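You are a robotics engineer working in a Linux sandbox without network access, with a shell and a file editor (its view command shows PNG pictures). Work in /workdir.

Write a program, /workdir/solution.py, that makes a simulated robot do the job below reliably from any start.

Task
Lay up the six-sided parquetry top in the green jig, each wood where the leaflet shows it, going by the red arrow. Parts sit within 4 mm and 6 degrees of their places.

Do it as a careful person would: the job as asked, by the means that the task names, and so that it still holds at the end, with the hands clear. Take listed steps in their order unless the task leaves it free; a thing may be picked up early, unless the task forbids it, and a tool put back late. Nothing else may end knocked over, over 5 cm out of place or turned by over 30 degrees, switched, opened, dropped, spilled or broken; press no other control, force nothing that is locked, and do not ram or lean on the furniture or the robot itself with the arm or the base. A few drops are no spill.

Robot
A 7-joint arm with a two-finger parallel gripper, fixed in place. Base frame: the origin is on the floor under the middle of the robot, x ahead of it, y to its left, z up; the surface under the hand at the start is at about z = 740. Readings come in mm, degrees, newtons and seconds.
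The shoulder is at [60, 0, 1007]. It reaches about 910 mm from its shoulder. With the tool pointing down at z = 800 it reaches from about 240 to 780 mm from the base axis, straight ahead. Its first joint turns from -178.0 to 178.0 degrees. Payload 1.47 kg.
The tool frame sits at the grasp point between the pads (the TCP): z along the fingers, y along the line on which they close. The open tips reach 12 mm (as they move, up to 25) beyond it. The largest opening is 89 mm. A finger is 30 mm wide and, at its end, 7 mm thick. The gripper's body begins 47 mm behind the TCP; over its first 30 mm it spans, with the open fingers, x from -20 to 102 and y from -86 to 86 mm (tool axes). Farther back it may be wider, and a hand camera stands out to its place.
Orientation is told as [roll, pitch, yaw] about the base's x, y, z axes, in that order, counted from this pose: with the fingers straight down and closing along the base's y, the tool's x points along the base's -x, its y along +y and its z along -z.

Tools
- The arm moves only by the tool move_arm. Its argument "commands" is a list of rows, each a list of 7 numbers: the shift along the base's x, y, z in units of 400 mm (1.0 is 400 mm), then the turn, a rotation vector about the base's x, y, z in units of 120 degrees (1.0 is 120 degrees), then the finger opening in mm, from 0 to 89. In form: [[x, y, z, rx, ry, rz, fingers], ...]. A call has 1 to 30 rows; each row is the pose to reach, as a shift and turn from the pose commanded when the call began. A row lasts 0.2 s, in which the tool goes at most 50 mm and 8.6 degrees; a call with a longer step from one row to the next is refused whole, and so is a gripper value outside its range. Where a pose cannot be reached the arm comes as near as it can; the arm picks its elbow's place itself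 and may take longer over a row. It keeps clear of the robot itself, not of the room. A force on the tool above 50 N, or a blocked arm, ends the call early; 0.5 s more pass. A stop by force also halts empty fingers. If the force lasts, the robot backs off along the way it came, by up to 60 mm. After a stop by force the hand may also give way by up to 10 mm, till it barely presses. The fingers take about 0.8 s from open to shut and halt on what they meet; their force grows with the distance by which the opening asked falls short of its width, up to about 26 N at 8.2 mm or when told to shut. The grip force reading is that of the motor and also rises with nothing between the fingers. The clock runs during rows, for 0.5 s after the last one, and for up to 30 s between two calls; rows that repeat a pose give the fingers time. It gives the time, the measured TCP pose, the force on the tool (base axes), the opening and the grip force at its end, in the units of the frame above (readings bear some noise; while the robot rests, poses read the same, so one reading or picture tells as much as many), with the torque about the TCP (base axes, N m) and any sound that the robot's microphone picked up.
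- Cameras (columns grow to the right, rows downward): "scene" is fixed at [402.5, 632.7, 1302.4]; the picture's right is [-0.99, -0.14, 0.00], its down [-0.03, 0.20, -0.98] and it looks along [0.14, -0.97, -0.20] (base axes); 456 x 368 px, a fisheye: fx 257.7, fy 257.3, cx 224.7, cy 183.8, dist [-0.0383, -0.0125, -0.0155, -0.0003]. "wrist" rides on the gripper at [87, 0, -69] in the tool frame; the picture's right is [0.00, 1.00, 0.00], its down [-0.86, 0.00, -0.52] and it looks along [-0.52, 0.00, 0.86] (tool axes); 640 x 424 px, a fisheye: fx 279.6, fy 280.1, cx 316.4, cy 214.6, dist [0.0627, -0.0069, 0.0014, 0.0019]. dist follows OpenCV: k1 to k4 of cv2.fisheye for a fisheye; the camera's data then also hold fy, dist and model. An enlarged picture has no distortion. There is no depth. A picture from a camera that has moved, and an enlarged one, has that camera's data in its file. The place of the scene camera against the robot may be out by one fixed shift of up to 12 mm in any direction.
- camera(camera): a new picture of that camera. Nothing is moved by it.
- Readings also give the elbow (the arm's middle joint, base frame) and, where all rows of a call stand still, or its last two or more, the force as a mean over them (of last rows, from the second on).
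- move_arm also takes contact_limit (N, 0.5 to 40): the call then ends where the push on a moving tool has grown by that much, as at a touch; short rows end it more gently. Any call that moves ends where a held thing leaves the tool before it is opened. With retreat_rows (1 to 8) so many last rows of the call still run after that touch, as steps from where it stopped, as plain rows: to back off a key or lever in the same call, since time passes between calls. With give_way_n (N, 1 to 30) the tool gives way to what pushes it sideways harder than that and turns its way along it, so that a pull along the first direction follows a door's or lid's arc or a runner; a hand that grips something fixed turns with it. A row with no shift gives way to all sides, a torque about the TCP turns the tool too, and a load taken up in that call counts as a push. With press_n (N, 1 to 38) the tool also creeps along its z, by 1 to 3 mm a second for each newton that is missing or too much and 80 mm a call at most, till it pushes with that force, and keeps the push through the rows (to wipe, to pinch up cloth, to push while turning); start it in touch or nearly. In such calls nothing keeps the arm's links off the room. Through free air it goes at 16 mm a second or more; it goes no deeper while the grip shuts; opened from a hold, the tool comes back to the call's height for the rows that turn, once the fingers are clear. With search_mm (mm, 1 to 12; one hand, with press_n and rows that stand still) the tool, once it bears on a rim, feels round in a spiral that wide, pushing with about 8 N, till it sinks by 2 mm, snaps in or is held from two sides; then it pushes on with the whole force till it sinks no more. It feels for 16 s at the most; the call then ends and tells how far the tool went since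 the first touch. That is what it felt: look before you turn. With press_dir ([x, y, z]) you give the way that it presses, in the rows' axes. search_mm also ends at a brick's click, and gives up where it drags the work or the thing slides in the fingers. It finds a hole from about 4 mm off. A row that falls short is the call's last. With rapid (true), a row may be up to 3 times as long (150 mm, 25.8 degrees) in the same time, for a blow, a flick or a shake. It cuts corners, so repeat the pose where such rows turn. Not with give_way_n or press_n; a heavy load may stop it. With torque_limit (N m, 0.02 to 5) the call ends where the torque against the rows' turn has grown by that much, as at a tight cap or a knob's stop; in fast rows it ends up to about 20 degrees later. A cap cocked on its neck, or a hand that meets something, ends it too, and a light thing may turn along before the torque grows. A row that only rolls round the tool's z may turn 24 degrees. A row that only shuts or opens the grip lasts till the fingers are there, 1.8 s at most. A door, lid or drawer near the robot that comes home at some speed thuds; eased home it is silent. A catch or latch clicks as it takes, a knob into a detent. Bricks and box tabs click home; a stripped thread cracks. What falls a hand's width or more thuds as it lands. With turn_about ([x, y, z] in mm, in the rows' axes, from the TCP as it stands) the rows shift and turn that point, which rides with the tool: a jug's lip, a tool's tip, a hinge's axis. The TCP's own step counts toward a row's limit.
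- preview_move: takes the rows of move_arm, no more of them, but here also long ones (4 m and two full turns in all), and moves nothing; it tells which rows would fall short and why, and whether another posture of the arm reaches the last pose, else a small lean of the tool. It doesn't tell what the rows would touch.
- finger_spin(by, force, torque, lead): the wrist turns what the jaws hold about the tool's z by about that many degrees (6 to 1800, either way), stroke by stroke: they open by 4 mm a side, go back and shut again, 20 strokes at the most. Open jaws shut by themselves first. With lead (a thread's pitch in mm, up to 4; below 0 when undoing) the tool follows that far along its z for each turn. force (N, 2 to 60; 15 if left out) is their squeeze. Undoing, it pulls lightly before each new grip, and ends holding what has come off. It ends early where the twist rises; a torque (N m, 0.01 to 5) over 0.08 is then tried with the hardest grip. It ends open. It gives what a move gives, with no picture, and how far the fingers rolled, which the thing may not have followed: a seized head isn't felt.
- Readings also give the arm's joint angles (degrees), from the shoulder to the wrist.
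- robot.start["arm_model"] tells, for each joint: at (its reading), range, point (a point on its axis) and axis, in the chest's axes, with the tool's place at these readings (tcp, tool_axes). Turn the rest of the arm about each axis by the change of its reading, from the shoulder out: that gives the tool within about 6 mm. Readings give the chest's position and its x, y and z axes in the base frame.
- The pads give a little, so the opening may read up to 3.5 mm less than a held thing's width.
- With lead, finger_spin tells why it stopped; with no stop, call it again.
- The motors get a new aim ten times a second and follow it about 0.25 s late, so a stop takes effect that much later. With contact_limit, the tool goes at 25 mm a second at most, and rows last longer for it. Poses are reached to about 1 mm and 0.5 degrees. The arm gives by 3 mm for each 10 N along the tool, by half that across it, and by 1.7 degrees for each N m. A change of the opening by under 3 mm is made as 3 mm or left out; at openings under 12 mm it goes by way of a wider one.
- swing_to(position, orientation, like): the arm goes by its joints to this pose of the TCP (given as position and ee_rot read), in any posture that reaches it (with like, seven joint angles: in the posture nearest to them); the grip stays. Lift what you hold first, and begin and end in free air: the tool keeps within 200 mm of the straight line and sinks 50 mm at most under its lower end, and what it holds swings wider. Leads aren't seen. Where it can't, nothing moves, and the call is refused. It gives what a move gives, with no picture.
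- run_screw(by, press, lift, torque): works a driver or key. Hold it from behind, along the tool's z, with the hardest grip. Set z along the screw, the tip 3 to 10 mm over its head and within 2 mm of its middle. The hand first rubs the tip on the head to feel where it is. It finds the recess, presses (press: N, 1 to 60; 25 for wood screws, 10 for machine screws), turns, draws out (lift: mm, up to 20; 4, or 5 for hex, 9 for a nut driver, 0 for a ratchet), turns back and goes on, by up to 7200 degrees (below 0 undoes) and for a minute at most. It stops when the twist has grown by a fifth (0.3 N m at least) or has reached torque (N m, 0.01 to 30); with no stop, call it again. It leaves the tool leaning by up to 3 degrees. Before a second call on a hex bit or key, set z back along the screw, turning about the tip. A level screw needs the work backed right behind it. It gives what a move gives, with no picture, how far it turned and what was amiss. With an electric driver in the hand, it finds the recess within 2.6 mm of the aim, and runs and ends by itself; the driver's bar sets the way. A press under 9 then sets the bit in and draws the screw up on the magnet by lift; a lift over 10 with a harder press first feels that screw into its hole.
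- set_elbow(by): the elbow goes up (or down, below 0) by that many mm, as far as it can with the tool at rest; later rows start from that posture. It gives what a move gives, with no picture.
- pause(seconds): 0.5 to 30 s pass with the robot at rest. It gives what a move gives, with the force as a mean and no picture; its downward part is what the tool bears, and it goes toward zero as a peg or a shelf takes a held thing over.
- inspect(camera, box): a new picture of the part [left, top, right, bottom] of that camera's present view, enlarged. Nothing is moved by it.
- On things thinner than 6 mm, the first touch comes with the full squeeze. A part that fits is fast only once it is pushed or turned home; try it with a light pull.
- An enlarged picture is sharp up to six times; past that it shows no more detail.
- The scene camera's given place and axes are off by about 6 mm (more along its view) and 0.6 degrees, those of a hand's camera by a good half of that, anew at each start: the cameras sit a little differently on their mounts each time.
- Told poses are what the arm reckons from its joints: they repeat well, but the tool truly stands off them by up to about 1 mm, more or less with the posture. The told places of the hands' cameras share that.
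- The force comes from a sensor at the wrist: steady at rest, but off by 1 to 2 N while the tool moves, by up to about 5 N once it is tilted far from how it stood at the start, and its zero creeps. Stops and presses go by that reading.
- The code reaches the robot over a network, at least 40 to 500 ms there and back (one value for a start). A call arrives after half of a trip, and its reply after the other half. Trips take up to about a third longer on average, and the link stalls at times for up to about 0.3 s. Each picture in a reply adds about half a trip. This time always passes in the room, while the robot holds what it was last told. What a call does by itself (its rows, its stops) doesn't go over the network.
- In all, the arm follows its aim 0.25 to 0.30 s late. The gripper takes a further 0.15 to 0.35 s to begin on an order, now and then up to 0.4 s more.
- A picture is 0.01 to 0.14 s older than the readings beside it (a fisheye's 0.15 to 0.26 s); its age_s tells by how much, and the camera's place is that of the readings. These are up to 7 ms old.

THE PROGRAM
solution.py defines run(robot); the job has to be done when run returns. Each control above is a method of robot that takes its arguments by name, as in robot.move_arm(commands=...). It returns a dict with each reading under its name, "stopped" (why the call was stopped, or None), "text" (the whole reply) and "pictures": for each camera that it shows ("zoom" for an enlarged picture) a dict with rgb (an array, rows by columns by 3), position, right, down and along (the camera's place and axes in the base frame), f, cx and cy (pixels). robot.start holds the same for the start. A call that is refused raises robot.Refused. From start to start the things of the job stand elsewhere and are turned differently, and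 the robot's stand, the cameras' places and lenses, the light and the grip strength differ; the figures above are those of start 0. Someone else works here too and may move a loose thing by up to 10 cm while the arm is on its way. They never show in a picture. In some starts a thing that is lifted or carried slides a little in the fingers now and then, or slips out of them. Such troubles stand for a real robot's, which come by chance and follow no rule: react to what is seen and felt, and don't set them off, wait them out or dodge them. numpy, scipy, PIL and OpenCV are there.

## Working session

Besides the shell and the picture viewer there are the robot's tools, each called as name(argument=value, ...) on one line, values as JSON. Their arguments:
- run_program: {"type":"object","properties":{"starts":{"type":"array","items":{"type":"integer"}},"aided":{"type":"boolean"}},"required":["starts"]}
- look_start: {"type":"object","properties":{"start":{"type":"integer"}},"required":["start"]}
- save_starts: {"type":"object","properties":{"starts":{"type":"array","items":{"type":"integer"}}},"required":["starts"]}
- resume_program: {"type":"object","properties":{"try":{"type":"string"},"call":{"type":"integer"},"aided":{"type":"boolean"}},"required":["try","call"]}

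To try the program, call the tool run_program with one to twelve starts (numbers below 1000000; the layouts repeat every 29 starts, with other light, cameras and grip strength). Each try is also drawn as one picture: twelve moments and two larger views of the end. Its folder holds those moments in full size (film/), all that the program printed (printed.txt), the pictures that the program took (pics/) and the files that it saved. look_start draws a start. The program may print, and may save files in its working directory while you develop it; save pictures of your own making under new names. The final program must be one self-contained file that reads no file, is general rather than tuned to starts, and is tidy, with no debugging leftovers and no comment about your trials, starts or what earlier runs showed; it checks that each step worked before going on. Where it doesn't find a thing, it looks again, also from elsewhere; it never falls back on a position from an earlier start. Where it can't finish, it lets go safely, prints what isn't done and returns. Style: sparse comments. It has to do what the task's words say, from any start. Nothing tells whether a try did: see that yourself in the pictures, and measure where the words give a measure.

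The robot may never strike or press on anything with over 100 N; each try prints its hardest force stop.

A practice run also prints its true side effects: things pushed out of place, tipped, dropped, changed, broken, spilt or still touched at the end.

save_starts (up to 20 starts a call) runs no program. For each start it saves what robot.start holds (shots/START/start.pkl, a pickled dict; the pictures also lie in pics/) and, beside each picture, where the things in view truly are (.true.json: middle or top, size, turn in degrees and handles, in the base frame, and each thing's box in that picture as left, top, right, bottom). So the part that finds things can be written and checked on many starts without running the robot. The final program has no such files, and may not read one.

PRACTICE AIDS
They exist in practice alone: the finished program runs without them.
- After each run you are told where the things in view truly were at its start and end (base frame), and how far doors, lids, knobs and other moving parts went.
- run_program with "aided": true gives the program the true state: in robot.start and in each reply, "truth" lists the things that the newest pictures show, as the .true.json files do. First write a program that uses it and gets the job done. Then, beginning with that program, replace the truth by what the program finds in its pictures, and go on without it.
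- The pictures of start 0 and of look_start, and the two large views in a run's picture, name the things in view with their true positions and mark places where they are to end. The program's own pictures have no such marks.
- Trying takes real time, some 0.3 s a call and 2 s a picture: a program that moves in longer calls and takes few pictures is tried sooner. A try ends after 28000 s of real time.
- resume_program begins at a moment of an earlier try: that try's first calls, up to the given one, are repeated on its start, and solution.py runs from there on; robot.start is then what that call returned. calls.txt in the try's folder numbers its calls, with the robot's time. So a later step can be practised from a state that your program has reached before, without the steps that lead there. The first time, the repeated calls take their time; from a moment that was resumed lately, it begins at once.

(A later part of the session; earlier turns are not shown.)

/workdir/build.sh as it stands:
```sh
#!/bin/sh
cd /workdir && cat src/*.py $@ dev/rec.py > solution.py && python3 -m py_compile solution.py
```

```bash
cd /workdir && cat src/70_plan.py src/80_job.py
```

```text
# ---------------------------------------------------------------- planning

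ABOVE = 60.0
HOVER = 34.0
RAKE = 18.0
RELEASE = 4.3
FINGER = 7.3
UP = np.array([0.0, 0.0, 1.0])

# The hand comes down against `up` to `start`, grips `across` (or only pushes, if None) and goes to `end`.
Move = namedtuple("Move", "cost part start up across opening end slot", defaults=(None, None, None))


def pinches(part, pitches, offsets, rises):
    """Ways to take a part by two parallel faces, the easiest first."""
    moves = []
    for (normal, across), side in itertools.product(part.shape.grips, (1, -1)):
        closing = side * part.pose[:3, :3] @ normal
        roll = math.degrees(math.asin(np.clip(closing[2], -1, 1)))
        if abs(roll) > 46:
            continue
        base = level(part.pose[:3, 3], heading(closing) - 90) @ frame(turn=(roll, 0, 0))
        to_tool = frame((0, 0, tip_reach(across))) @ FLIP
        moves += [Move(abs(roll) + abs(pitch) + abs(offset) + 2 * rise, part,
                       base @ frame((offset, 0, rise), (0, pitch, 0)) @ to_tool, base[:3, 2], across)
                  for pitch, offset, rise in itertools.product(pitches, offsets, rises)]
    return sorted(moves, key=lambda move: move.cost)


def pad_area(move):
    """How much (mm²) of the worse placed pad lies on the part."""
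    to_part = inverse(move.part.pose) @ move.start
    pads = [[(x, side * (move.across / 2 - 0.3), tip_reach(move.across) - back)
             for x in range(-14, 15, 4) for back in range(1, 25, 2)] for side in (-1, 1)]
    return 8 * (move.part.shape.solid.above(apply(to_part, pads)).max(-1) < 0).sum(1).min()


def release_pose(move):
    """A cost, and the tool's pose from a spot of the table at which the held part lies flat or will fall flat.

    A strip that lies face down is first rolled onto its side.
    """
    part, spheres, options = move.part, hand_spheres(move.across + RELEASE), []
    top = part.pose[:3, 2 if part.pose[2, 2] > -0.7 else 1]
    axis, lean = np.cross(top, UP), from_upright(top)
    for tilt in np.arange(0, min(lean, 35) + 1, 5):
        turn = frame(turn=axis / (np.linalg.norm(axis) + 1e-9) * (lean - tilt)) @ frame(-part.pose[:3, 3])
        bottom = part.at(turn @ part.pose).bottom()
        lowest = min(bottom, (apply(turn @ move.start, spheres[:, :3])[:, 2] - spheres[:, 3]).min())
        options.append((tilt + 10 * (bottom - lowest), raised(turn @ move.start, -lowest)))
    return min(options, key=lambda option: option[0])


def behind(part, way, pose):
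    """The pose, moved so that the finger tips stand just behind the part."""
    tips = hand_spheres(RAKE)
    tips = tips[tips[:, 3] == 0, :3]
    pose = raised(pose, part.bottom() + 5 + slant(pose) / 7 - apply(pose, tips)[:, 2].min())
    while part.outside(apply(pose, tips)).min() < 3:
        pose[:3, 3] -= way
    return pose


def cheapest(moves):
    return min(moves, key=lambda move: move.cost, default=None)


class Planner:
    """Chooses what to do with which part."""

    def __init__(self, arm, bench):
        self.arm, self.bench = arm, bench
        self.failures = []

    def effort(self, move):
        """The move with the costs of getting there, of a strained wrist and of having failed before."""
        arm = self.arm
        away = arm.off(raised(move.start, ABOVE))
        strain = max(abs(arm.wrist(move.start)), abs(arm.wrist(move.end)), 80) - 80
        failed = sum(apart(move.start, pose) < 12 for pose in self.failures)
        extra = min(away / 4, 10) + strain / 5 + arm.radius(move.start) / 40 + 15 * failed
        return move._replace(cost=move.cost + extra)

    def open_to(self, pose, width, parts, room):
        return (self.arm.reaches(pose) and self.arm.reaches(raised(pose, ABOVE))
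                and self.bench.clearance(pose, width) > 1 and self.bench.room(pose, width, parts) > room)

    def with_opening(self, move):
        """The move with the widest useful opening that fits among the other things, or None."""
        if not self.arm.reaches(move.start) or pad_area(move) < 90:
            return None
        others = self.bench.others(move.part)
        way_in = [frame(back * move.up) @ move.start for back in (0, 12)]
        for spare in (14, 9, 5):
            if all(self.open_to(pose, move.across + spare, others, 1.8) for pose in way_in):
                return move._replace(opening=move.across + spare, cost=move.cost + 2 * (14 - spare))
        return None

    def release_height(self, end, across):
        """How far above its seat a part must be let go, so that the fingers stay off its neighbours."""
        others = list(self.bench.laid.values())
        return next((height for height in np.arange(0.5, THICK, 0.5)
                     if self.bench.room(raised(end, height), across + RELEASE, others) > 1.2), THICK)

    def lay(self, parts, slots):
        """Straight from where it lies into a slot."""
        def hemmed_in(move):
            return self.bench.room(move.end, move.across + RELEASE, self.bench.laid.values()) < 1.2

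        moves = []
        for part in parts:
            grasps = filter(None, map(self.with_opening, pinches(part, [0], (0, -6, 6, -12, 12), [0])))
            for move, slot, turn in itertools.product(grasps, slots, part.shape.turns):
                end = self.bench.jig @ slot.pose @ level((0, 0, 0), turn) @ inverse(part.pose) @ move.start
                if self.arm.reaches(end):
                    moves.append(self.effort(move._replace(end=end, slot=slot)))
        return cheapest(move._replace(cost=move.cost + 6 * hemmed_in(move))
                        for move in sorted(moves, key=lambda move: move.cost)[:60]
                        if self.bench.clearance(move.end, move.opening) > 3)

    def tidy(self, tolerance):
        """A push with the back of a finger on the side of a laid part that stands out farthest, or None."""
        sides = []
        for slot, part in self.bench.laid.items():
            seat = self.bench.seat(slot, part)
            ring = apply(inverse(seat) @ part.pose, part.shape.ring(0, 0))[:, :2] - part.shape.outline
            for side, normal in enumerate(part.shape.normals):
                ends = ring[[side, (side + 1) % 4]] @ normal
                if ends.max() > tolerance:
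                    sides.append((ends, side, slot))
        pushes = (self.push(*entry) for entry in sorted(sides, key=lambda entry: -entry[0].max()))
        return next(filter(None, pushes), None)

    def push(self, ends, side, slot):
        bench, part = self.bench, self.bench.laid[slot]
        seat = bench.seat(slot, part)
        first, second = apply(seat, part.shape.ring(0, 2)[[side, (side + 1) % 4]])
        length, outward = np.linalg.norm(second - first), heading(second - first) - 90
        slope = (ends[1] - ends[0]) / length
        best_offset = np.clip((ends[1] - ends[0]) / ends.max(), -1, 1) * max(length / 2 - 15, 0)
        moved = (part.pose - seat)[:3, 3]
        options = sorted(itertools.product(np.linspace(-0.3, 0.3, 11) * length, (-30, 0, 30)),
                         key=lambda option: abs(option[0] - best_offset) - 3 * moved @ unit(outward + option[1]))
        for room, (offset, skew) in itertools.product((2.2, 1.4), options):
            place = ((first + second) / 2 + offset * unit(outward + 90) + FINGER * unit(outward) + tip_reach(0) * UP)
            back = (ends.mean() + slope * offset + 15 * abs(slope) + 2.5) / unit(skew)[0] * unit(outward + skew)
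            moves = [Move(0, part, hand(place + back, yaw), UP, None, 0, hand(place, yaw), slot)
                     for yaw in (outward - 90, outward + 90)]
            move = cheapest(map(self.effort, moves))
            if self.open_to(move.start, 0, bench.others(), room) and bench.room(move.end, 0, bench.others(part)) > -0.3:
                return move
        return None

    def shift(self, parts):
        """To a free spot within easy reach, where it lies flat."""
        moves = []
        for part in parts:
            ways = pinches(part, range(-50, 51, 10), (0, -8, 8, -16, 16, -26, 26, -36, 36), (0, 3, 6, 10, 16))
            count = 6 + round(from_upright(part.pose[:, 2]))
            grasps = itertools.islice(filter(None, map(self.with_opening, ways)), count)
            grasps = [move._replace(cost=move.cost + release_pose(move)[0]) for move in grasps]
            grasps = sorted(grasps, key=lambda move: move.cost)[:6]
            moves += [self.effort(move) for move in map(self.with_spot, grasps) if move]
        return cheapest(moves)

    def with_spot(self, move):
        """The move with an end at which the part can be let go on the table, or None."""
        def space(end):
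            rim = apply(end @ inverse(move.start) @ part.pose, part.shape.sharp.points[::3])
            rim[:, 2] = bench.table[2, 3] + 4
            return min(bench.gaps(rim, others).min(), math.inf if bench.on_table(rim, 10).all() else 8)

        arm, bench, part = self.arm, self.bench, move.part
        others = bench.others(part)
        spots = grid(*[np.arange(-640, 641, 20.0)] * 2).reshape(-1, 3)
        spots = spots[abs(np.linalg.norm(spots, axis=1) - 480) < 150] + (*arm.shoulder[:2], bench.table[2, 3] + 4)
        spots = spots[bench.on_table(spots)]
        crowding = np.maximum(part.shape.outline.max() + 25 - bench.gaps(spots, others), 0)
        spots = spots[np.argsort(np.linalg.norm(spots - part.pose[:3, 3], axis=1) + 30 * crowding)]
        _, tool = release_pose(move)
        ends = [level((*spot[:2], bench.table[2, 3]), turn) @ tool
                for spot in spots[:240:3] for turn in sorted(range(-180, 180, 20), key=abs)]
        ends = [end for end in ends if arm.reaches(end) and (part.shape is LOZENGE or abs(arm.wrist(end)) > 30)]
        for least, end in itertools.product((12, 4, -math.inf), sorted(ends, key=arm.twists)):
            if (space(end) > least and self.open_to(raised(end, 2), move.across + RELEASE, others, 1.5)
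                    and all(map(arm.reaches, arm.line(raised(move.start, 45), raised(end, 45), 30)))):
                return move._replace(end=end, slot=None)
        return None

    def pluck(self, parts):
        """Straight up out of a gap in which it sticks slantwise, by what stands proud; the grip squares it up."""
        bench, moves = self.bench, []
        flush = bench.jig[2, 3] + THICK + 1
        for part, side, offset in itertools.product(parts, (1, -1), (0, -7, 7)):
            closing = min((side * part.pose[:3, :3] @ normal for normal, _ in part.shape.grips[:-1]),
                          key=lambda way: abs(way[2]))
            yaw = heading(closing) - 90
            edges = apply(level((0, 0, 0), -yaw) @ part.pose, part.shape.solid.points)
            x, y, _ = edges[edges[:, 2] > flush].T
            if len(x) < 10 or not bench.on_board(part.pose[:3, 3], 0):
                continue
            middle = (x.mean() + offset) * unit(yaw) + (y.min() + y.max()) / 2 * unit(yaw + 90)
            start, across = hand(middle + (0, 0, flush + tip_reach(part.shape.across)), yaw), part.shape.across
            if self.open_to(start, across + 14, bench.others(part), 0):
                moves.append(Move(abs(offset), part, start, UP, across, across + 14))
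        return cheapest(map(self.effort, filter(None, map(self.with_spot, moves))))

    def rake(self, parts):
        """Pushed along, where it is too far, too near or too hemmed in to be gripped."""
        moves = []
        for part, turn in itertools.product(parts, range(0, 360, 15)):
            way = unit(self.arm.bearing(part.pose) + turn)
            cost, length = self.rake_length(part, way)
            if length:
                moves += itertools.islice(self.rakes(part, way, cost, length), 2)
        return cheapest(map(self.effort, moves))

    def rakes(self, part, way, cost, length):
        offsets = (0, -12, 12, -28, 28, -40, 40) if part.shape is STRIP else (0, -10, 10)
        for offset, tilt, yaw in itertools.product(offsets, (0, 20, -20, 32, 44, 54), (0, 180)):
            start = hand((0, 0, 0), heading(way) + yaw, tilt)
            start[:3, 3] = apply(part.pose, (offset, 0, 0)) - tip_reach(RAKE) * start[:3, 2]
            if not self.arm.reaches(start):
                continue
            start = behind(part, way, start)
            # Pushed near its end, a strip only swings round.
            end = frame((length + 5 if abs(offset) < 15 else min(length, 70)) * way) @ start
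            if (self.open_to(start, RAKE, self.bench.others(), 2)
                    and all(self.open_to(between(start, end, share), RAKE, [], 2) for share in (0.3, 0.6, 1))):
                yield Move(cost + abs(tilt) / 3 + abs(offset), part, start, UP, None, RAKE, end)

    def rake_length(self, part, way):
        bench, options = self.bench, [(math.inf, 0)]
        others, struck = bench.others(part), 0
        for length in range(10, 190, 10):
            moved = frame(length * way) @ part.pose
            rim = apply(moved, part.shape.solid.points) * (1, 1, 0) + (0, 0, part.bottom() + 4)
            if bench.gaps(rim, []).min() < min(length / 10 - 2, 8) or not bench.on_table(moved[:3, 3]):
                break
            gap = bench.gaps(rim, others).min()
            struck += gap < 0
            strain = max(abs(self.arm.radius(moved) - 480) - 210, 0)
            if length >= 40:
                options.append((length / 10 + 5 * struck + np.clip(16 - gap, 0, 16) + strain, length))
        return min(options)


# ---------------------------------------------------------------- the job

class Job:
    def __init__(self, robot):
        self.arm = Arm(robot)
        self.bench = Bench(self.arm)
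        self.planner = Planner(self.arm, self.bench)
        self.setbacks = (Trouble, robot.Refused)
        self.move = self.held = None
        self.pressed, self.attempts, self.pushes = set(), Counter(), 0

    def prepare(self):
        bench = self.bench
        bench.find_jig()
        if not (bench.measure_jig() or bench.measure_jig()):
            raise Trouble("the jig could not be measured")
        bench.read_leaflet()
        for round_number in range(3):
            bench.survey(round_number)
            if not bench.missing() and bench.knows_tops():
                break
        bench.at_first = list(bench.loose)

    def undone(self):
        bench = self.bench
        done = self.pressed.intersection(bench.laid).difference(bench.askew())
        return [slot for slot in bench.slots if slot not in done]

    def lay_up(self):
        """Works till all parts are laid true and pressed home, or till many steps have led no further."""
        fewest, patience = math.inf, 0
        while self.undone():
            if len(self.undone()) < fewest:
                fewest, patience = len(self.undone()), 48
            if patience <= 0:
                raise Trouble("nothing leads any further")
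            self.bench.minds_faces = patience > 28
            try:
                self.step()
                patience -= 1
            except self.setbacks as trouble:
                dbg("TROUBLE", trouble)
                patience -= 4
                with contextlib.suppress(*self.setbacks):
                    self.recover()
            self.pressed &= set(self.bench.laid)

    def step(self):
        self.move, self.bench.handled, self.arm.last_hold = None, None, self.arm.pose
        if self.arm.wound:
            dbg("WOUND")
            self.bench.unwind()
        unproven = [slot for slot in self.bench.laid if slot not in self.pressed]
        if unproven and not self.bench.strays():
            self.press_home(unproven[0])
            return
        move = self.move = self.choose()
        self.arm.last_hold = move.start
        dbg("MOVE", move.part.kind, ("lay" if move.slot else "PLUCK" if move.up is UP else "shift") if move.across else "tidy" if move.slot else "rake", round(move.cost), six(move.part.pose), "r", round(self.arm.radius(move.part.pose)), "lean", slant(move.start), "open", move.opening)
        if move.across:
            self.pick_up(move)
            (self.lay if move.slot else self.set_down)(move)
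        else:
            (self.tidy if move.slot else self.rake)(move)

    def plan(self):
        bench, planner = self.bench, self.planner
        kind = next((slot.kind for slot in bench.open_slots()), "part")
        slots = [slot for slot in bench.open_slots() if slot.kind == kind]
        parts = [part for part in bench.loose if part.kind == kind and bench.lies_flat(part)]
        askew = [bench.laid[slot] for slot in bench.askew() if self.attempts[slot] < 2]
        move = (planner.shift(bench.strays()) or planner.pluck(bench.strays()) or planner.rake(bench.strays())
                or planner.tidy(1.4 + 0.1 * self.pushes) or planner.shift(askew)
                or planner.lay(parts, slots) or planner.shift(parts) or planner.rake(parts))
        if move is None:
            raise Trouble(f"no {kind} can be got at")
        return move

    def choose(self):
        """Goes over the next part and returns the move that a fresh look at it bears out."""
        arm, bench = self.arm, self.bench
        move = self.plan()
        for _ in range(8):
            above = raised(move.start, ABOVE)
            on_table = bench.lies_flat(move.part)
            opening = 80 if on_table and bench.clearance(above, 80) > 3 else move.opening
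            if not bench.travel(above, opening=opening, rest=1):
                self.planner.failures.append(move.start)
                bench.unwind()
            elif not on_table:
                return move
            else:
                bench.update(arm.look(), move.part.pose[:3, 3], 130)
                if bench.missing():
                    dbg("GONE", dict(bench.missing()))
                    self.planner.failures.append(move.start)
                    bench.look_round(move.part.pose[:3, 3])
            move = self.plan()
            if arm.off(raised(move.start, ABOVE)) < 20:
                return move
        raise Trouble("the parts are not where they seem to be")

    def reach_down(self, move):
        arm = self.arm
        arm.move(frame(28 * move.up) @ move.start, step=15, opening=move.opening, rest=1)
        arm.move(move.start, step=5, contact_limit=4)
        if arm.off(move.start) > 3:
            raise Trouble("the fingers met something on the way down")

    def push(self, move, step, back_off):
        arm = self.arm
        self.reach_down(move)
        arm.move(move.end, step=step, contact_limit=9)
        dbg("pushed", (arm.pose - move.end)[:3, 3] @ move.end[:3, 1] * np.sign((move.start - move.end)[:3, 3] @ move.end[:3, 1]), distance(move.start, move.end))
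        arm.move(between(arm.aim, move.start, back_off / max(distance(arm.aim, move.start), back_off)))
        arm.rise(ABOVE)

    def rake(self, move):
        self.bench.take(move.part)
        self.push(move, step=7, back_off=6)
        self.bench.look_round(self.arm.pose[:3, 3])

    def tidy(self, move):
        self.pushes += 1
        error = self.bench.sight_jig(self.arm.look()) @ inverse(self.bench.jig)
        self.push(move._replace(start=error @ move.start, end=error @ move.end), step=1, back_off=2)
        self.check_jig()

    def check_jig(self):
        self.bench.check_jig()
        if self.bench.missing():
            raise Trouble("a laid part is out of its place")

    def pick_up(self, move):
        arm = self.arm
        self.reach_down(move)
        arm.grip(0)
        if not move.across - 3 < arm.width < np.ptp(move.part.corners() @ move.start[:3, 1]) + 3:
            arm.grip(move.opening)
            raise Trouble("the grip missed")
        self.bench.take(move.part)
        self.bench.balked.clear()
        self.held = inverse(move.start) @ move.part.pose
        lift = max(self.bench.jig[2, 3] + HOVER + 4 - move.part.bottom(), 16)
        self.carry(arm.move(frame(8 * move.up) @ arm.aim, raised(arm.aim, lift), step=20))

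    def carry(self, arrived=True):
        self.bench.handled = self.move.part.at(self.arm.pose @ self.held)
        if not self.arm.holds:
            raise Trouble("a part slipped out of the fingers")
        if not arrived:
            raise Trouble("the arm was stopped on its way")

    def put_down(self, move):
        arm, bench = self.arm, self.bench
        self.carry(bench.travel(raised(move.end, HOVER + BOARD_THICK + 4), step=30))
        self.carry(arm.move(raised(move.end, 26), step=20))
        arm.move(raised(move.end, -1.5), step=4, contact_limit=3)
        self.carry(arm.reply["stopped"] or arm.off(move.end) < 6)
        arm.grip(move.across + RELEASE)
        # Drawn back level, the upper finger tips a leaning part over.
        arm.move(frame((*-24 * arm.aim[:2, 2], 4)) @ arm.aim, step=6)
        arm.rise(ABOVE)

    def set_down(self, move):
        self.put_down(move)
        self.bench.look_round((move.end @ self.held)[:3, 3])
        if self.bench.on_board(move.part.pose[:3, 3], 40):
            self.check_jig()

    def measure_hold(self, part):
        """Looks where the part truly sits in the fingers."""
        arm = self.arm
        expected = part.at(arm.pose @ self.held)
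        view = arm.look(apply(expected.pose, part.shape.ring(12, 0)))
        keep("held", P=expected.pose, kind=part.kind)
        part = fit_held(view, expected)
        dbg("held", six(inverse(arm.pose) @ part.pose @ inverse(expected.pose) @ arm.pose), part.merit)
        if part.merit < 0.62:
            raise Trouble("a part sits badly in the fingers")
        self.held = inverse(arm.pose) @ part.pose
        return part

    def lay(self, move):
        arm, bench = self.arm, self.bench
        seat = inverse(bench.jig) @ move.end @ self.held
        self.pushes = 0
        self.attempts[move.slot] += 1
        self.carry(bench.travel(raised(move.end, HOVER + 8), step=30))
        if not (self.insert(move, seat) or self.insert(move, seat)):
            raise Trouble(f"a {move.part.kind} did not go in")
        if move.part.shape is STRIP:
            arm.move(frame(-1.2 * (bench.jig @ seat)[:3, 1]) @ arm.aim, step=0.6, contact_limit=3)
        if (arm.pose @ self.held)[2, 3] > bench.jig[2, 3] + THICK / 2 + 4:
            # Barely opened, the pads guide the part down.
            arm.grip(move.across + 1.2)
        arm.grip(move.across + RELEASE)
        arm.rise(bench.jig[2, 3] + THICK + 45 - arm.pose[2, 3])
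        bench.laid[move.slot] = move.part.at(bench.jig @ seat)
        self.press_home(move.slot)

    def insert(self, move, seat):
        """Lowers the held part into its seat as far as the fingers have room; True if it went in."""
        arm, bench = self.arm, self.bench
        self.carry(arm.move(raised(bench.jig @ seat @ inverse(self.held), HOVER), step=10, rest=1))
        part = self.measure_hold(move.part)
        jig = bench.sight_jig(arm.look(), [part])
        end = jig @ seat @ inverse(self.held)
        height = self.planner.release_height(bench.jig @ seat @ inverse(self.held), move.across)
        if height > 16:
            raise Trouble("the part sits too low in the fingers")
        self.carry(arm.move(raised(end, THICK + 8), raised(end, THICK + 2), step=4))
        dbg("err", (arm.pose @ self.held - end @ self.held)[:2, 3], turn_between(end, arm.pose), "jig", (jig - bench.jig)[:2, 3], "low", height)
        arm.move(raised(end, THICK), raised(end, height), step=2, contact_limit=10)
        self.carry()
        dbg("in", (arm.pose @ self.held - end @ self.held)[:3, 3], turn_between(end, arm.pose), arm.force)
        return arm.pose[2, 3] - end[2, 3] < height + 2.5

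    def press_home(self, slot):
        arm, bench = self.arm, self.bench
        part = bench.laid[slot]
        flush = hand(part.pose[:3, 3] + (THICK / 2 + tip_reach(0)) * UP, yaw_and_lean(arm.pose)[0])
        if distance(arm.pose, flush) > 25:
            bench.travel(raised(flush, ABOVE), opening=0)
        arm.move(raised(flush, 18), opening=0, rest=2)
        arm.move(raised(flush, -7), step=3, contact_limit=4)
        dbg("seat", arm.pose[2, 3] - flush[2, 3])
        if arm.pose[2, 3] > flush[2, 3] + 1:
            arm.move(raised(flush, -6), step=2, contact_limit=16)
            dbg("seat2", arm.pose[2, 3] - flush[2, 3])
        proud = arm.pose[2, 3] - flush[2, 3]
        arm.rise(40)
        if not -4 < proud < 1.5:
            del bench.laid[slot]
            bench.balked.add(slot)
            raise Trouble(f"a {part.kind} did not seat")
        self.pressed.add(slot)
        self.check_jig()

    def recover(self):
        """Empties the hand and finds out where things have got to."""
        arm, bench, move = self.arm, self.bench, self.move
        bench.unfound = Counter()
        if move:
            self.planner.failures.append(move.start)
            bench.loose = [part for part in bench.loose if part is not move.part]
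        elif bench.strays():
            # A stray that offers no move may have been seen wrongly.
            arm.last_hold, bench.loose = bench.strays()[0].pose, list(filter(bench.lies_flat, bench.loose))
            bench.check_jig()
        if not (arm.holds and bench.handled and self.put_aside()):
            self.let_go()
            here, before = arm.pose, arm.last_hold
            for share in np.linspace(0, 1, round(distance(here, before) / 160) + 1):
                if bench.missing():
                    bench.seek_strays(between(here, before, share)[:3, 3])
        bench.look_round(arm.last_hold[:3, 3])
        bench.check_jig()
        if bench.missing():
            bench.seek_strays(bench.jig[:3, 3])

    def put_aside(self):
        """Puts what the hand holds on a free spot of the table; True if that was done."""
        with contextlib.suppress(*self.setbacks):
            self.carry(self.arm.rise(20))
            aside = self.planner.with_spot(self.move._replace(part=self.bench.handled, start=self.arm.pose))
            if aside:
                self.put_down(aside)
                return True
        return False

    def let_go(self):
        """Sets down what the hand still holds, and lifts the hand clear."""
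        arm = self.arm
        if arm.holds:
            arm.move(raised(arm.aim, self.bench.table[2, 3] + 28 - arm.aim[2, 3]), step=5, contact_limit=3)
            arm.grip(min(arm.width + 8, 89))
        arm.rise(np.clip(TABLE_Z + 150 - arm.pose[2, 3], 0, ABOVE))


def run(robot):
    job = Job(robot)
    try:
        job.prepare()
        job.lay_up()
    except Exception as trouble:
        with contextlib.suppress(*job.setbacks):
            job.let_go()
        left = Counter(slot.kind for slot in job.undone())
        undone = ", ".join(f"{count} {kind}" for kind, count in left.items()) or "all parts"
        print(f"Stopped because {trouble}. Not laid: {undone}.")
```

```bash
cd /workdir && cat src/30_parts.py src/50_arm.py && cat dev/rec.py | head -120
```

```text
# ---------------------------------------------------------------- the parts

FLAT = (50, 50, 0.01, 0.01, 0.01, 50)


class Shape:
    """A bevelled prism about its middle; a grip is the normal and the distance of two parallel faces."""

    def __init__(self, outline, across, sides, turns):
        self.outline, self.across, self.turns = np.array(outline, float), across, turns
        self.grips = [(unit(angle), across) for angle in sides] + [(np.array([0.0, 0.0, 1.0]), THICK)]
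        high = THICK / 2
        self.solid = Solid(np.vstack([self.ring(0, BEVEL_HIGH - high), self.ring(0, high - BEVEL_HIGH),
                                      self.ring(-BEVEL_IN, -high), self.ring(-BEVEL_IN, high)]))
        self.sharp = Solid(np.vstack([self.ring(-BEVEL_IN / 2, side * (high - BEVEL_HIGH / 2)) for side in (-1, 1)]))
        face = grid(np.arange(-60, 60, 3), np.arange(-30, 30, 3), high).reshape(-1, 3)
        self.face = face[self.outside(face) < -3]

    @property
    def normals(self):
        ways = np.roll(self.outline, -1, 0) - self.outline
        return ways[:, ::-1] * (1, -1) / np.linalg.norm(ways, axis=1, keepdims=True)

    def ring(self, grow, z):
        after, before = self.normals, np.roll(self.normals, 1, 0)
        corners = self.outline + grow * (after + before) / (1 + (after * before).sum(1, keepdims=True))
        return np.column_stack([corners, np.full(len(corners), z)])

    def rim(self, grow):
        ring = self.ring(grow, THICK / 2)
        return np.vstack([ring + share * (np.roll(ring, -1, 0) - ring) for share in np.linspace(0.1, 0.9, 8)])

    def side_of(self, points):
        return ((points[..., None, :2] - self.outline) * self.normals).sum(-1).argmax(-1)

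    def outside(self, points):
        """How far the points lie outside the outline, seen from above."""
        offsets = points[..., None, :2] - self.outline
        ways = np.roll(self.outline, -1, 0) - self.outline
        share = np.clip((offsets * ways).sum(-1) / (ways ** 2).sum(-1), 0, 1)
        depth = (offsets * self.normals).sum(-1).max(-1)
        return np.where(depth > 0, np.linalg.norm(offsets - share[..., None] * ways, axis=-1).min(-1), depth)


LOZENGE = Shape([(38.4, 0), (0, 22.17), (-38.4, 0), (0, -22.17)], 38.4, (60, 120), (0, 180))
STRIP = Shape([(57.35, -10.75), (44.94, 10.75), (-44.94, 10.75), (-57.35, -10.75)], 21.5, (90,), (0,))


def shape_of(kind):
    return STRIP if kind == "strip" else LOZENGE


class Part:
    def __init__(self, kind, pose, merit=0.0):
        self.kind, self.shape, self.pose, self.merit = kind, shape_of(kind), pose, merit

    def hides(self, eye, points):
        own = inverse(self.pose)
        return self.shape.solid.hides(apply(own, eye), apply(own, points))

    def outside(self, points):
        return self.shape.sharp.above(apply(inverse(self.pose), points)).max(-1)

    def height_at(self, points):
        """The height of its upper side over these points, or 0 beside it."""
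        faces = self.shape.sharp.faces @ inverse(self.pose)
        rise = np.where(abs(faces[:, 2]) < 1e-6, 1e-6, faces[:, 2])
        heights = -(points[..., :2] @ faces[:, :2].T + faces[:, 3]) / rise
        top, bottom = heights[..., rise > 0].min(-1), heights[..., rise < 0].max(-1)
        return top * (top > bottom)

    def settled(self, floor_z):
        """The part resting at this height on the face that points down most."""
        normals = self.shape.sharp.faces[:, :3] @ self.pose[:3, :3].T
        turn, _ = Rotation.align_vectors([(0, 0, -1)], [normals[normals[:, 2].argmin()]])
        pose = self.pose.copy()
        pose[:3, :3] = turn.as_matrix() @ pose[:3, :3]
        return self.at(raised(pose, floor_z - self.at(pose).bottom()))

    def overlaps(self, other):
        return np.mean(other.height_at(apply(self.pose, self.shape.face)) > 0) > 0.1

    def corners(self):
        return apply(self.pose, self.shape.solid.corners)

    def bottom(self):
        return self.corners()[:, 2].min()

    def at(self, pose):
        return Part(self.kind, pose, self.merit)

    def surround(self, margin):
        return apply(self.pose, np.vstack([self.shape.ring(0, 0) + shift for shift in circle(margin, 8)]))


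def part_matcher(view, shape, others=()):
    def matcher(pose, reach):
        eye = apply(inverse(pose), view.eye)
        outline, creases = shape.solid.edges(eye, 1), shape.sharp.edges(eye, 2)
        points, ways = (np.vstack(pair) for pair in zip(outline, creases))
        on_outline = np.arange(len(points)) < len(outline[0])
        # A side's lower edge is often lost in its shadow, and its upper edge may be lit like the face.
        paired = (abs(ways[:, 2]) < 0.5) & (~on_outline | (points[:, 2] * eye[2] < 0))
        twins = np.where(paired[:, None], points * (1, 1, -1), points)
        seen = in_sight(view, apply(pose, points), others)
        match = Match(view, pose, points[seen], ways[seen], reach, on_outline[seen], twins[seen])
        match.share_seen = seen.mean()
        return match
    return matcher


def bevel_matcher(view, shape):
    """For close-ups, in which both edges of a bevel show."""
    def matcher(pose, reach):
        eye = apply(inverse(pose), view.eye)
        outline, creases = shape.solid.edges(eye, 1), shape.solid.edges(eye, 2)
        points, ways = (np.vstack(pair) for pair in zip(outline, creases))
        across = np.column_stack([BEVEL_IN * shape.normals[shape.side_of(points)], np.full(len(points), -BEVEL_HIGH)])
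        paired = (np.arange(len(points)) >= len(outline[0])) & (abs(ways[:, 2]) < 0.5) & (points[:, 2] > 0)
        twins = points + across * (paired * np.where(points[:, 2] > THICK / 2 - 0.1, 1, -1))[:, None]
        seen = view.frames(apply(pose, points))
        return Match(view, pose, points[seen], ways[seen], reach, twins=twins[seen])
    return matcher


def fit_held(view, part):
    """The part as it sits between the pads, on which it may have slid and turned."""
    pivot = view.tool @ frame((0, 0, 20))

    def fit(slide, sink, pitch, reaches):
        pose = pivot @ frame((slide, 0, sink), (0, pitch, 0)) @ inverse(pivot) @ part.pose
        pose, match = adjust(bevel_matcher(view, part.shape), pose, [5] * 6, reaches)
        good, side = (match.weight > 0.1) & (abs(match.errors(pose)) < 0.2), part.shape.side_of(match.points)
        return Part(part.kind, pose, np.mean([good[side == k].sum() / max((side == k).sum(), 1) for k in range(4)]))

    def polish(best):
        for _ in range(4):
            moved = inverse(pivot) @ best.pose @ inverse(part.pose) @ pivot
            state, before = np.array([moved[0, 3], moved[2, 3], turn_between(np.eye(4), moved)[1]]), best.merit
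            best = clearest(fit(*state + hop, (1, 0.7, 0.5, 0.4, 0.3))
                            for hop in itertools.product((0, -1.3, 1.3), (0, -1.8, 1.8), (0, -2, 2)))
            if best.merit < before + 0.04 or best.merit > 0.85:
                break
        return best

    slid = clearest(fit(*guess, (4, 3, 2, 1, 0.6, 0.4))
                    for guess in itertools.product((0, -6, 6), (0, 5), (0, -10, 10)))
    return clearest([polish(Part(part.kind, part.pose)), polish(slid)])


def clearest(parts):
    return max(parts, key=lambda part: part.merit)


def fit_merit(view, shape, pose, others=(), least_seen=0.75):
    """From 0 to 1: how well the picture bears out every side of a part at this pose."""
    match = part_matcher(view, shape, others)(pose, 2.5)
    if match.share_seen < least_seen:
        return 0.0
    good = (match.weight > 0.5) & (abs(match.errors(pose)) < 0.7 + 0.7 / match.scale)
    side = shape.side_of(match.points)
    upper, lower = match.points[:, 2] > 0.4 * THICK, match.points[:, 2] < -0.4 * THICK
    shares = [[good[(side == k) & rim].mean() for rim in (upper, lower) if ((side == k) & rim).sum() > 3]
              for k in range(len(shape.outline))]
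    shares = [max(pair) for pair in shares if pair]
    return float(np.mean(shares) + min(shares)) / 2 - 0.1 * (4 - len(shares)) if shares else 0.0


def face_colour(view, part):
    return np.median(view.colours(apply(part.pose, part.shape.face)), axis=0)


def grain_of(view, strip):
    """The streaks along a strip's upper face, as a unit vector."""
    face = grid(np.linspace(-55, 55, 111), np.linspace(-9, 9, 37), THICK / 2)
    inside, light = np.float32(STRIP.outside(face) < -2.5), lightness(view.colours(apply(strip.pose, face)))
    fine, coarse = (gaussian_filter(light * inside, blur) / (gaussian_filter(inside, blur) + 1e-9)
                    for blur in ((1, 2.5), (5, 2.5)))
    streaks = np.tanh((fine - coarse)[inside > 0] / 0.02)
    return streaks / (np.linalg.norm(streaks) + 1e-9)


def is_wood(view, part, jig):
    """Whether a face in the jig is wood and not the green board, going by its colour against the fences."""
    fences = [apply(level((0, 0, FENCE_HIGH), angle), (FENCE_OUT - 4, y, 0))
              for angle in FENCE_ANGLES for y in range(-20, 21, 5)]
    face, fence = face_colour(view, part), np.median(view.colours(apply(jig, fences)), axis=0)
    red, light = (measure(face) - measure(fence) for measure in (redness, lightness))
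    return light + 2.5 * red > -0.6


def track(view, part):
    """A level part where its face now shows, close to where it was; the merit tells how clearly."""
    colour, pose = face_colour(view, part), part.pose
    rims = np.array([part.shape.rim(grow) for grow in (-2.2, -1.3, -0.3, 0.4)])
    for step in (2.0, 1.0, 0.4, 0.15):
        span = step * np.arange(-4, 5)
        turned, shifts = [pose @ level((0, 0, 0), 1.4 * turn) for turn in span], grid(span, span).reshape(-1, 3)
        points = np.array([apply(trial, rims) for trial in turned])[:, None] + shifts[:, None, None]
        unlike = np.tanh(np.linalg.norm(np.log((view.colours(points) + 12) / (colour + 12)), axis=-1) / 0.6)
        merits = unlike.mean(-1) @ (-0.5, -0.5, 0.5, 0.5)
        turn, shift = np.unravel_index(merits.argmax(), merits.shape)
        pose = frame(shifts[shift]) @ turned[turn]
    return Part(part.kind, pose, merits.max())


Patch = namedtuple("Patch", "score shape place yaw")


def wood_patches(view, middle, radius, floor_z, allowed):
    """Patches of wood of about a part's size within radius of middle, the clearest first."""
    span = np.arange(-radius - 80, radius + 80, 3.0)
    points = grid(middle[0] + span, middle[1] + span, floor_z + THICK / 2)
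    rgb, seen = view.colours(points), view.shows(points)
    wanted = seen & allowed(points) & (np.linalg.norm(points[..., :2] - middle[:2], axis=-1) < radius)
    if not wanted.any():
        return []
    wood = warmth(rgb) + 0.25 * np.maximum(lightness(rgb), np.median(lightness(rgb)[seen]))
    wood[~seen] = np.median(wood[seen])
    ground = cv2.medianBlur(np.clip(100 * wood, 0, 255).astype(np.uint8), 51) / 100
    wood = np.clip((wood - ground - 0.05) / 0.2, 0, 1).astype(np.float32)
    window = grid(*[np.arange(-27, 28) * 3.0] * 2)
    patches = []
    for shape in (LOZENGE, STRIP):
        scores = []
        for yaw in range(0, 180, 10):
            outside = shape.outside(apply(level((0, 0, 0), -yaw), window))
            inner, outer = outside < 0, (outside > 7) & (outside < 17)
            scores.append(cv2.filter2D(wood, -1, inner / inner.sum() - outer / outer.sum()))
        best, yaws = cv2.GaussianBlur(np.max(scores, axis=0), (0, 0), 1.0), 10 * np.argmax(scores, axis=0)
        peaks = (best > 0.3) & (best >= cv2.dilate(best, np.ones((9, 9)))) & wanted
        patches += [Patch(score, shape, place, yaw)
                    for score, place, yaw in zip(best[peaks], points[peaks], yaws[peaks])]
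    return sorted(patches, key=lambda patch: -patch.score)


def find_parts(view, patches):
    """The parts that lie flat at these patches."""
    parts = []
    for _, shape, place, yaw in patches:
        if any(part.merit > 0.9 and part.outside(place) < 0 for part in parts):
            continue
        for turn in ((0, 180) if shape is STRIP else (0, 30, -30, 60, -60, 90)):
            pose, _ = adjust(part_matcher(view, shape), level(place, yaw + turn), FLAT, (10, 7, 4, 2))
            merit = fit_merit(view, shape, pose)
            if merit > 0.5:
                parts.append(Part("strip" if shape is STRIP else wood_of(view, pose), pose, merit))
            if merit > 0.95 and shape is LOZENGE:
                break
    return distinct(parts)


def wood_of(view, pose):
    """Tells a lozenge's wood by its colour against the unshaded table round it."""
    face, around = (view.colours(points[view.shows(points)])
                    for points in (apply(pose, LOZENGE.face), apply(pose, circle(72, 60))))
    face, table = np.median(face, axis=0), np.median(around[around[:, 2] >= np.median(around[:, 2])], axis=0)
    red, light = (measure(face) - measure(table) for measure in (redness, lightness))
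    keep("tone", P=pose, t=(0, red, light))
    if light > 2 * red - 0.25:
        return "maple"
    return "cherry" if light + 2.5 * red > 0.5 else "walnut"


def distinct(parts):
    kept = []
    for part in sorted(parts, key=lambda part: -part.merit):
        if not any(part.overlaps(other) for other in kept):
            kept.append(part)
    return kept


# ---------------------------------------------------------------- the arm

FLIP = np.diag([-1.0, 1.0, -1.0, 1.0])
WRIST_BACK, WRIST_ASIDE = 246.8, 76.0
STRETCH = (180.0, 644.0)


def hand(place, yaw, tilt=0.0):
    """A tool pose whose camera looks along yaw; a tilt turns the camera's view downward."""
    return level(place, yaw) @ frame(turn=(0, tilt, 0)) @ FLIP


def yaw_and_lean(pose):
    upright = (pose @ FLIP)[:3, :3]
    _, _, z, w = Rotation.from_matrix(upright).as_quat()
    yaw = wrap(2 * math.degrees(math.atan2(z, w)))
    return yaw, Rotation.from_matrix(level((0, 0, 0), -yaw)[:3, :3] @ upright).as_rotvec(degrees=True)


class Arm:
    """Moves the tool to absolute poses and keeps the latest readings."""

    def __init__(self, robot):
        self.robot = robot
        self.mount, self.cast = np.eye(4), np.ones(3)
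        start = robot.start
        self.shoulder = (np.array(start["chest position"])
                         + np.array(start["arm_model"]["point"][1]) @ np.array(start["chest axes"]))
        self.opening, self.last_hold = min(start["gripper_width"], 89.0), None
        self.note(start)
        self.aim = self.pose
        self.told_camera = inverse(self.pose) @ camera_pose(start["pictures"]["wrist"])
        self.first_view = self.view(start["pictures"]["wrist"])

    def view(self, picture):
        return View(picture, self.pose, self.width, self.told_camera, self.mount, self.cast)

    def note(self, reply):
        self.reply = reply
        self.pose = frame(reply["position"])
        self.pose[:3, :3] = Rotation.from_euler("xyz", reply["ee_rot"], degrees=True).as_matrix()
        self.pose = self.pose @ FLIP
        self.width, self.force = reply["gripper_width"], np.array(reply["wrist_force"])
        if self.holds:
            self.last_hold = self.pose

    @property
    def holds(self):
        return self.opening == 0 and self.width > 10 and self.reply["grasp_force"] > 6

    @property
    def wound(self):
        """Whether the first joint has drifted far from the tool's bearing, which shifts the told poses."""
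        return abs(wrap(self.reply["joint angles"][0] - self.bearing(self.pose))) > 45

    def bearing(self, pose):
        return heading(pose[:3, 3] - self.shoulder)

    def radius(self, pose):
        return float(np.linalg.norm(pose[:2, 3] - self.shoulder[:2]))

    def wrist(self, pose):
        """About where the last joint stands at this pose."""
        return wrap(180 + self.bearing(pose) - yaw_and_lean(pose)[0])

    def slack(self, pose):
        """How far the arm is from being fully stretched or folded."""
        x, y, z = apply(inverse(pose), self.shoulder)
        stretch = math.hypot(math.hypot(x, y) - WRIST_ASIDE, z + WRIST_BACK)
        return min(stretch - STRETCH[0], STRETCH[1] - stretch)

    def reaches(self, pose):
        return self.slack(pose) > 0 and abs(self.wrist(pose)) < 160

    def twists(self, pose):
        """Whether a steep lean might drive the last joint to its stop."""
        return slant(pose) > 30 and abs(self.wrist(pose)) > 75

    def line(self, start, goal, step):
        """Poses from start to goal, turning the way round that the last joint allows."""
        (yaw, lean), (_, goal_lean) = yaw_and_lean(start), yaw_and_lean(goal)
        turn = wrap(self.bearing(goal) - self.bearing(start)) + self.wrist(start) - self.wrist(goal)
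        shift = goal[:3, 3] - start[:3, 3]
        swing = math.hypot(turn, np.linalg.norm(goal_lean - lean))
        count = max(1, math.ceil(max(np.linalg.norm(shift) / step, swing / 7.2)))
        return [level(start[:3, 3] + s * shift, yaw + s * turn) @ frame(turn=lean + s * (goal_lean - lean)) @ FLIP
                for s in np.arange(1, count + 1) / count]

    def rows(self, poses):
        return [[float(v) for v in (*(pose[:3, 3] - self.aim[:3, 3]) / 400,
                                    *turn_between(self.aim, pose) / 120, self.opening)] for pose in poses]

    def follow(self, poses, **options):
        """Runs through the poses; True if nothing stopped the arm."""
        for first in range(0, len(poses), 30):
            part = poses[first:first + 30]
            self.note(self.robot.move_arm(commands=self.rows(part), **options))
            if self.reply["stopped"]:
                self.aim = self.reached_on([self.aim] + part)
                return False
            if self.off(part[-1]) > 5 and self.free:
                self.aim = self.pose
                return False
            # Rows count from the commanded pose, which is never told: the readings in free air track it.
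            self.aim = between(part[-1], self.pose, 0.5 * self.free)
        return True

    @property
    def free(self):
        return np.linalg.norm(self.force) < 2.5

    def reached_on(self, poses):
        nearest = min((between(start, end, share) for start, end in zip(poses, poses[1:])
                       for share in np.linspace(0, 1, 21)), key=self.off)
        return nearest if self.off(nearest) < 3 else self.pose

    def off(self, pose):
        return apart(self.pose, pose)

    def move(self, *goals, step=40.0, opening=None, rest=0, **options):
        if opening is not None:
            self.opening = opening
        poses = [self.aim]
        for goal in goals:
            poses += self.line(poses[-1], goal, step)
        return self.follow(poses[1:] + poses[-1:] * rest, **options)

    def rise(self, by):
        goal = raised(self.aim, by)
        return self.move(goal, step=25) or self.move(goal, step=25)

    def grip(self, opening):
        self.opening = opening
        self.follow([self.aim] * 2)

    def raise_elbow(self):
        """Brings the elbow back up if it has drifted to one side."""
        sideways = unit(self.bearing(self.pose @ frame((0, 0, -WRIST_BACK))) + 90)
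        if abs((self.reply["elbow"] - self.shoulder) @ sideways) > 100:
            self.note(self.robot.set_elbow(by=300))

    def swing(self, goal):
        """Goes there by the joints, into the posture with the elbow up."""
        turn = Rotation.from_matrix((goal @ FLIP)[:3, :3]).as_euler("xyz", degrees=True)
        self.note(self.robot.swing_to(position=goal[:3, 3].tolist(), orientation=turn.tolist(),
                                      like=[self.bearing(goal), -15, 0, 115, 0, 80, self.wrist(goal)]))
        self.aim = goal if self.off(goal) < 3 else self.pose

    def eye_at(self, eye, yaw, tilt):
        pose = hand((0, 0, 0), yaw, tilt)
        pose[:3, 3] = eye - (pose @ self.told_camera @ self.mount)[:3, 3]
        return pose

    def look(self, points=None):
        """A wrist picture: the whole view, or an enlargement that holds these points."""
        if points is None:
            picture = self.robot.camera(camera="wrist")["pictures"]["wrist"]
        else:
            sight = self.first_view
            pixels = sight.project(apply(sight.pose @ inverse(self.pose @ self.told_camera @ self.mount), points))
            size = np.array(sight.rgb.shape[1::-1])
            low = np.clip(pixels.min(0), sight.centre - 205, size - 60).clip(0)
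            high = np.clip(pixels.max(0), low + 50, np.minimum(size, sight.centre + 205))
            picture = self.robot.inspect(camera="wrist", box=[int(v) for v in (*low, *high)])["pictures"]["zoom"]
        return self.view(picture)




import pickle as _pk, time as _time
MAXCALLS=2500
CHAOS=globals().get('CHAOS',0)
def _chaos(s,name,k):
    if not CHAOS or name!='move_arm' or s.last is None: return None
    c=k['commands']
    if c[0][6]!=0 or s.last['gripper_width']<10 or s.last['grasp_force']<10 or s.n-s.dropped<45: return None
    if s.rng.random()>CHAOS*len(c)*(0.3 if 'contact_limit' in k else 1): return None
    j=max(s.rng.integers(len(c)),s.rng.integers(len(c)))
    w=s.last['gripper_width']+10
    rows=[r[:6]+[w if i>=j else 0] for i,r in enumerate(c[:j+2])]
    s.r.move_arm(**dict(k,commands=rows))
    s.r.move_arm(commands=[[0,0,0.06,0,0,0,w]])
    r=s.r.move_arm(commands=[[0,0,0,0,0,0,0]]*2)
    s.dropped=s.n;dbg('CHAOS',j,len(c))
    return dict(r,stopped='chaos')
def near_truth(part):
    T=_R.truth
    if not T: return None
    T=[t for t in (T['things'] if isinstance(T,dict) else T) if part.kind in t['name']]
    t=min(T,key=lambda t:np.linalg.norm(np.array(t['centre'])-part.pose[:3,3]),default=None)
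    return t and (t['centre'],t['yaw'],t['tilt'])
class _Rec:
    truth=None;last=None;dropped=0
    def __init__(s, robot):
        s.r=robot; s.start=robot.start; s.Refused=robot.Refused; s.n=0; s.rng=np.random.default_rng(int(abs(robot.start['pictures']['wrist']['rgb'].astype(int).sum())))
        s.f=open('log.txt','w'); s.p=open('calls.pkl','wb'); _pk.dump(('start',{},robot.start),s.p)
    def __getattr__(s,name):
        def call(**k):
            s.n+=1
            if s.n>MAXCALLS: raise SystemExit('too many calls')
            try: r=_chaos(s,name,k) or getattr(s.r,name)(**k)
            except s.Refused as e:
                dbg('REFUSED',name,e); _pk.dump((name,k,str(e)),s.p); raise
            s.truth=r.get('truth') or getattr(s.__class__,'truth',None)
            if 'position' in r: s.last=r
            q=dict(r); q['pictures']={c:dict(p,rgb=cv2.imencode('.jpg',p['rgb'],[cv2.IMWRITE_JPEG_QUALITY,97,cv2.IMWRITE_JPEG_SAMPLING_FACTOR,cv2.IMWRITE_JPEG_SAMPLING_FACTOR_444])[1]) for c,p in r.get('pictures',{}).items()}
            _pk.dump((name,k,q),s.p); s.p.flush()
            if 'position' in r:
                print('   ',s.n,name,len(k.get('commands',[])),{a:b for a,b in k.items() if a not in('commands','position','orientation','like')} or '',r['time_s'],r['position'],r['ee_rot'],'F',r['wrist_force'],'T',r['torque'],'w',r['gripper_width'],r['grasp_force'],'q',[round(v) for v in r['joint angles']],(r['stopped'] or '')[:110],file=s.f,flush=True)
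            else: print('   ',s.n,name,k.get('box',''),r['text'][:200] if name=='preview_move' else '',file=s.f,flush=True)
            return r
        return call
def dbg(*a):
    print(f'#{_R.n}',*[np.round(x,2).tolist() if isinstance(x,(np.ndarray,float,np.floating)) else x for x in a],file=_R.f,flush=True)
def six(T): return np.r_[T[:3,3],turn_between(np.eye(4),T)]
def keep(tag,**k):
    _pk.dump(('keep',dict(k,tag=tag,n=_R.n),None),_R.p)
_run=run
def run(robot):
    global _R
    _R=_Rec(robot); t=_time.time()
    _run(_R)
    _R.p.flush()
    dbg('END real',_time.time()-t,'cpu',_time.process_time())
```

```bash
cd /workdir && ./build.sh && cat lg.sh && cat dev/last.py dev/seq.py dev/zzz.py
```

```text
#!/bin/sh
# lg.sh run from to
awk -v a=$2 -v b=$3 '{n=$1; sub(/#/,"",n); if (n+0>=a && n+0<=b) print}' /workdir/runs/$1/log.txt | sed -E "s/\[//g;s/\]//g;s/, / /g;s/ q .*stopped in/ STOP/;s/ q [-0-9 ]*$//;s/move_arm/m/;s/'contact_limit'/cl/;s/: the force on the tool changed.*//;s/^ +//" | cut -c1-${4:-170}
import glob,sys,cv2,numpy as np,re
ims=[]
for d in sorted(glob.glob('/workdir/runs/'+sys.argv[1]+'*')):
    z=max(glob.glob(d+'/pics/*_zoom.png'),key=lambda p:int(re.search(r'(\d+)_zoom',p)[1]))
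    im=cv2.imread(z); s=400/max(im.shape[:2]); im=cv2.resize(im,None,fx=s,fy=s,interpolation=cv2.INTER_AREA)
    c=np.zeros((400,400,3),np.uint8); c[:im.shape[0],:im.shape[1]]=im
    cv2.putText(c,d.split('start')[-1],(4,18),0,0.6,(0,255,255),2); ims.append(c)
while len(ims)%4: ims.append(np.zeros_like(ims[0]))
cv2.imwrite('/tmp/a.png',np.vstack([np.hstack(ims[i:i+4]) for i in range(0,len(ims),4)]))
import glob,sys,re
for d in sorted(glob.glob('/workdir/runs/'+sys.argv[1]+'*')):
    P=sorted(glob.glob(d+'/pics/*.png'),key=lambda p:int(re.search(r'/(\d+)_\w+\.png',p)[1]))
    print(d[-4:],''.join(p.split('_')[-1][0] for p in P))
import glob,sys,cv2,numpy as np,re
ims=[]
def tile(p,lab):
    im=cv2.imread(p); s=320/max(im.shape[:2]); im=cv2.resize(im,None,fx=s,fy=s,interpolation=cv2.INTER_AREA)
    c=np.zeros((320,320,3),np.uint8); c[:im.shape[0],:im.shape[1]]=im
    cv2.putText(c,lab,(4,18),0,0.55,(0,255,255),2); return c
for d in sorted(glob.glob('/workdir/runs/'+sys.argv[1]+'*')):
    ps=sorted(glob.glob(d+'/pics/*.png'),key=lambda p:(int(re.search(r'/(\d+)_\w+.png',p)[1]),p))
    s=''.join(p.split('_')[-1][0] for p in ps)
    for m in re.finditer('zzz',s[14:]):
        i=m.start()+14
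        for j in (i-1,i,i+2):
            ims.append(tile(ps[j],d.split('start')[-1]+' '+ps[j].split('/')[-1][:-4]))
while len(ims)%6: ims.append(np.zeros_like(ims[0]))
rows=[np.hstack(ims[i:i+6]) for i in range(0,len(ims),6)]
cv2.imwrite('/tmp/b.png',np.vstack(rows[:4]))
if rows[4:]: cv2.imwrite('/tmp/c.png',np.vstack(rows[4:]))
print(len(rows))
```

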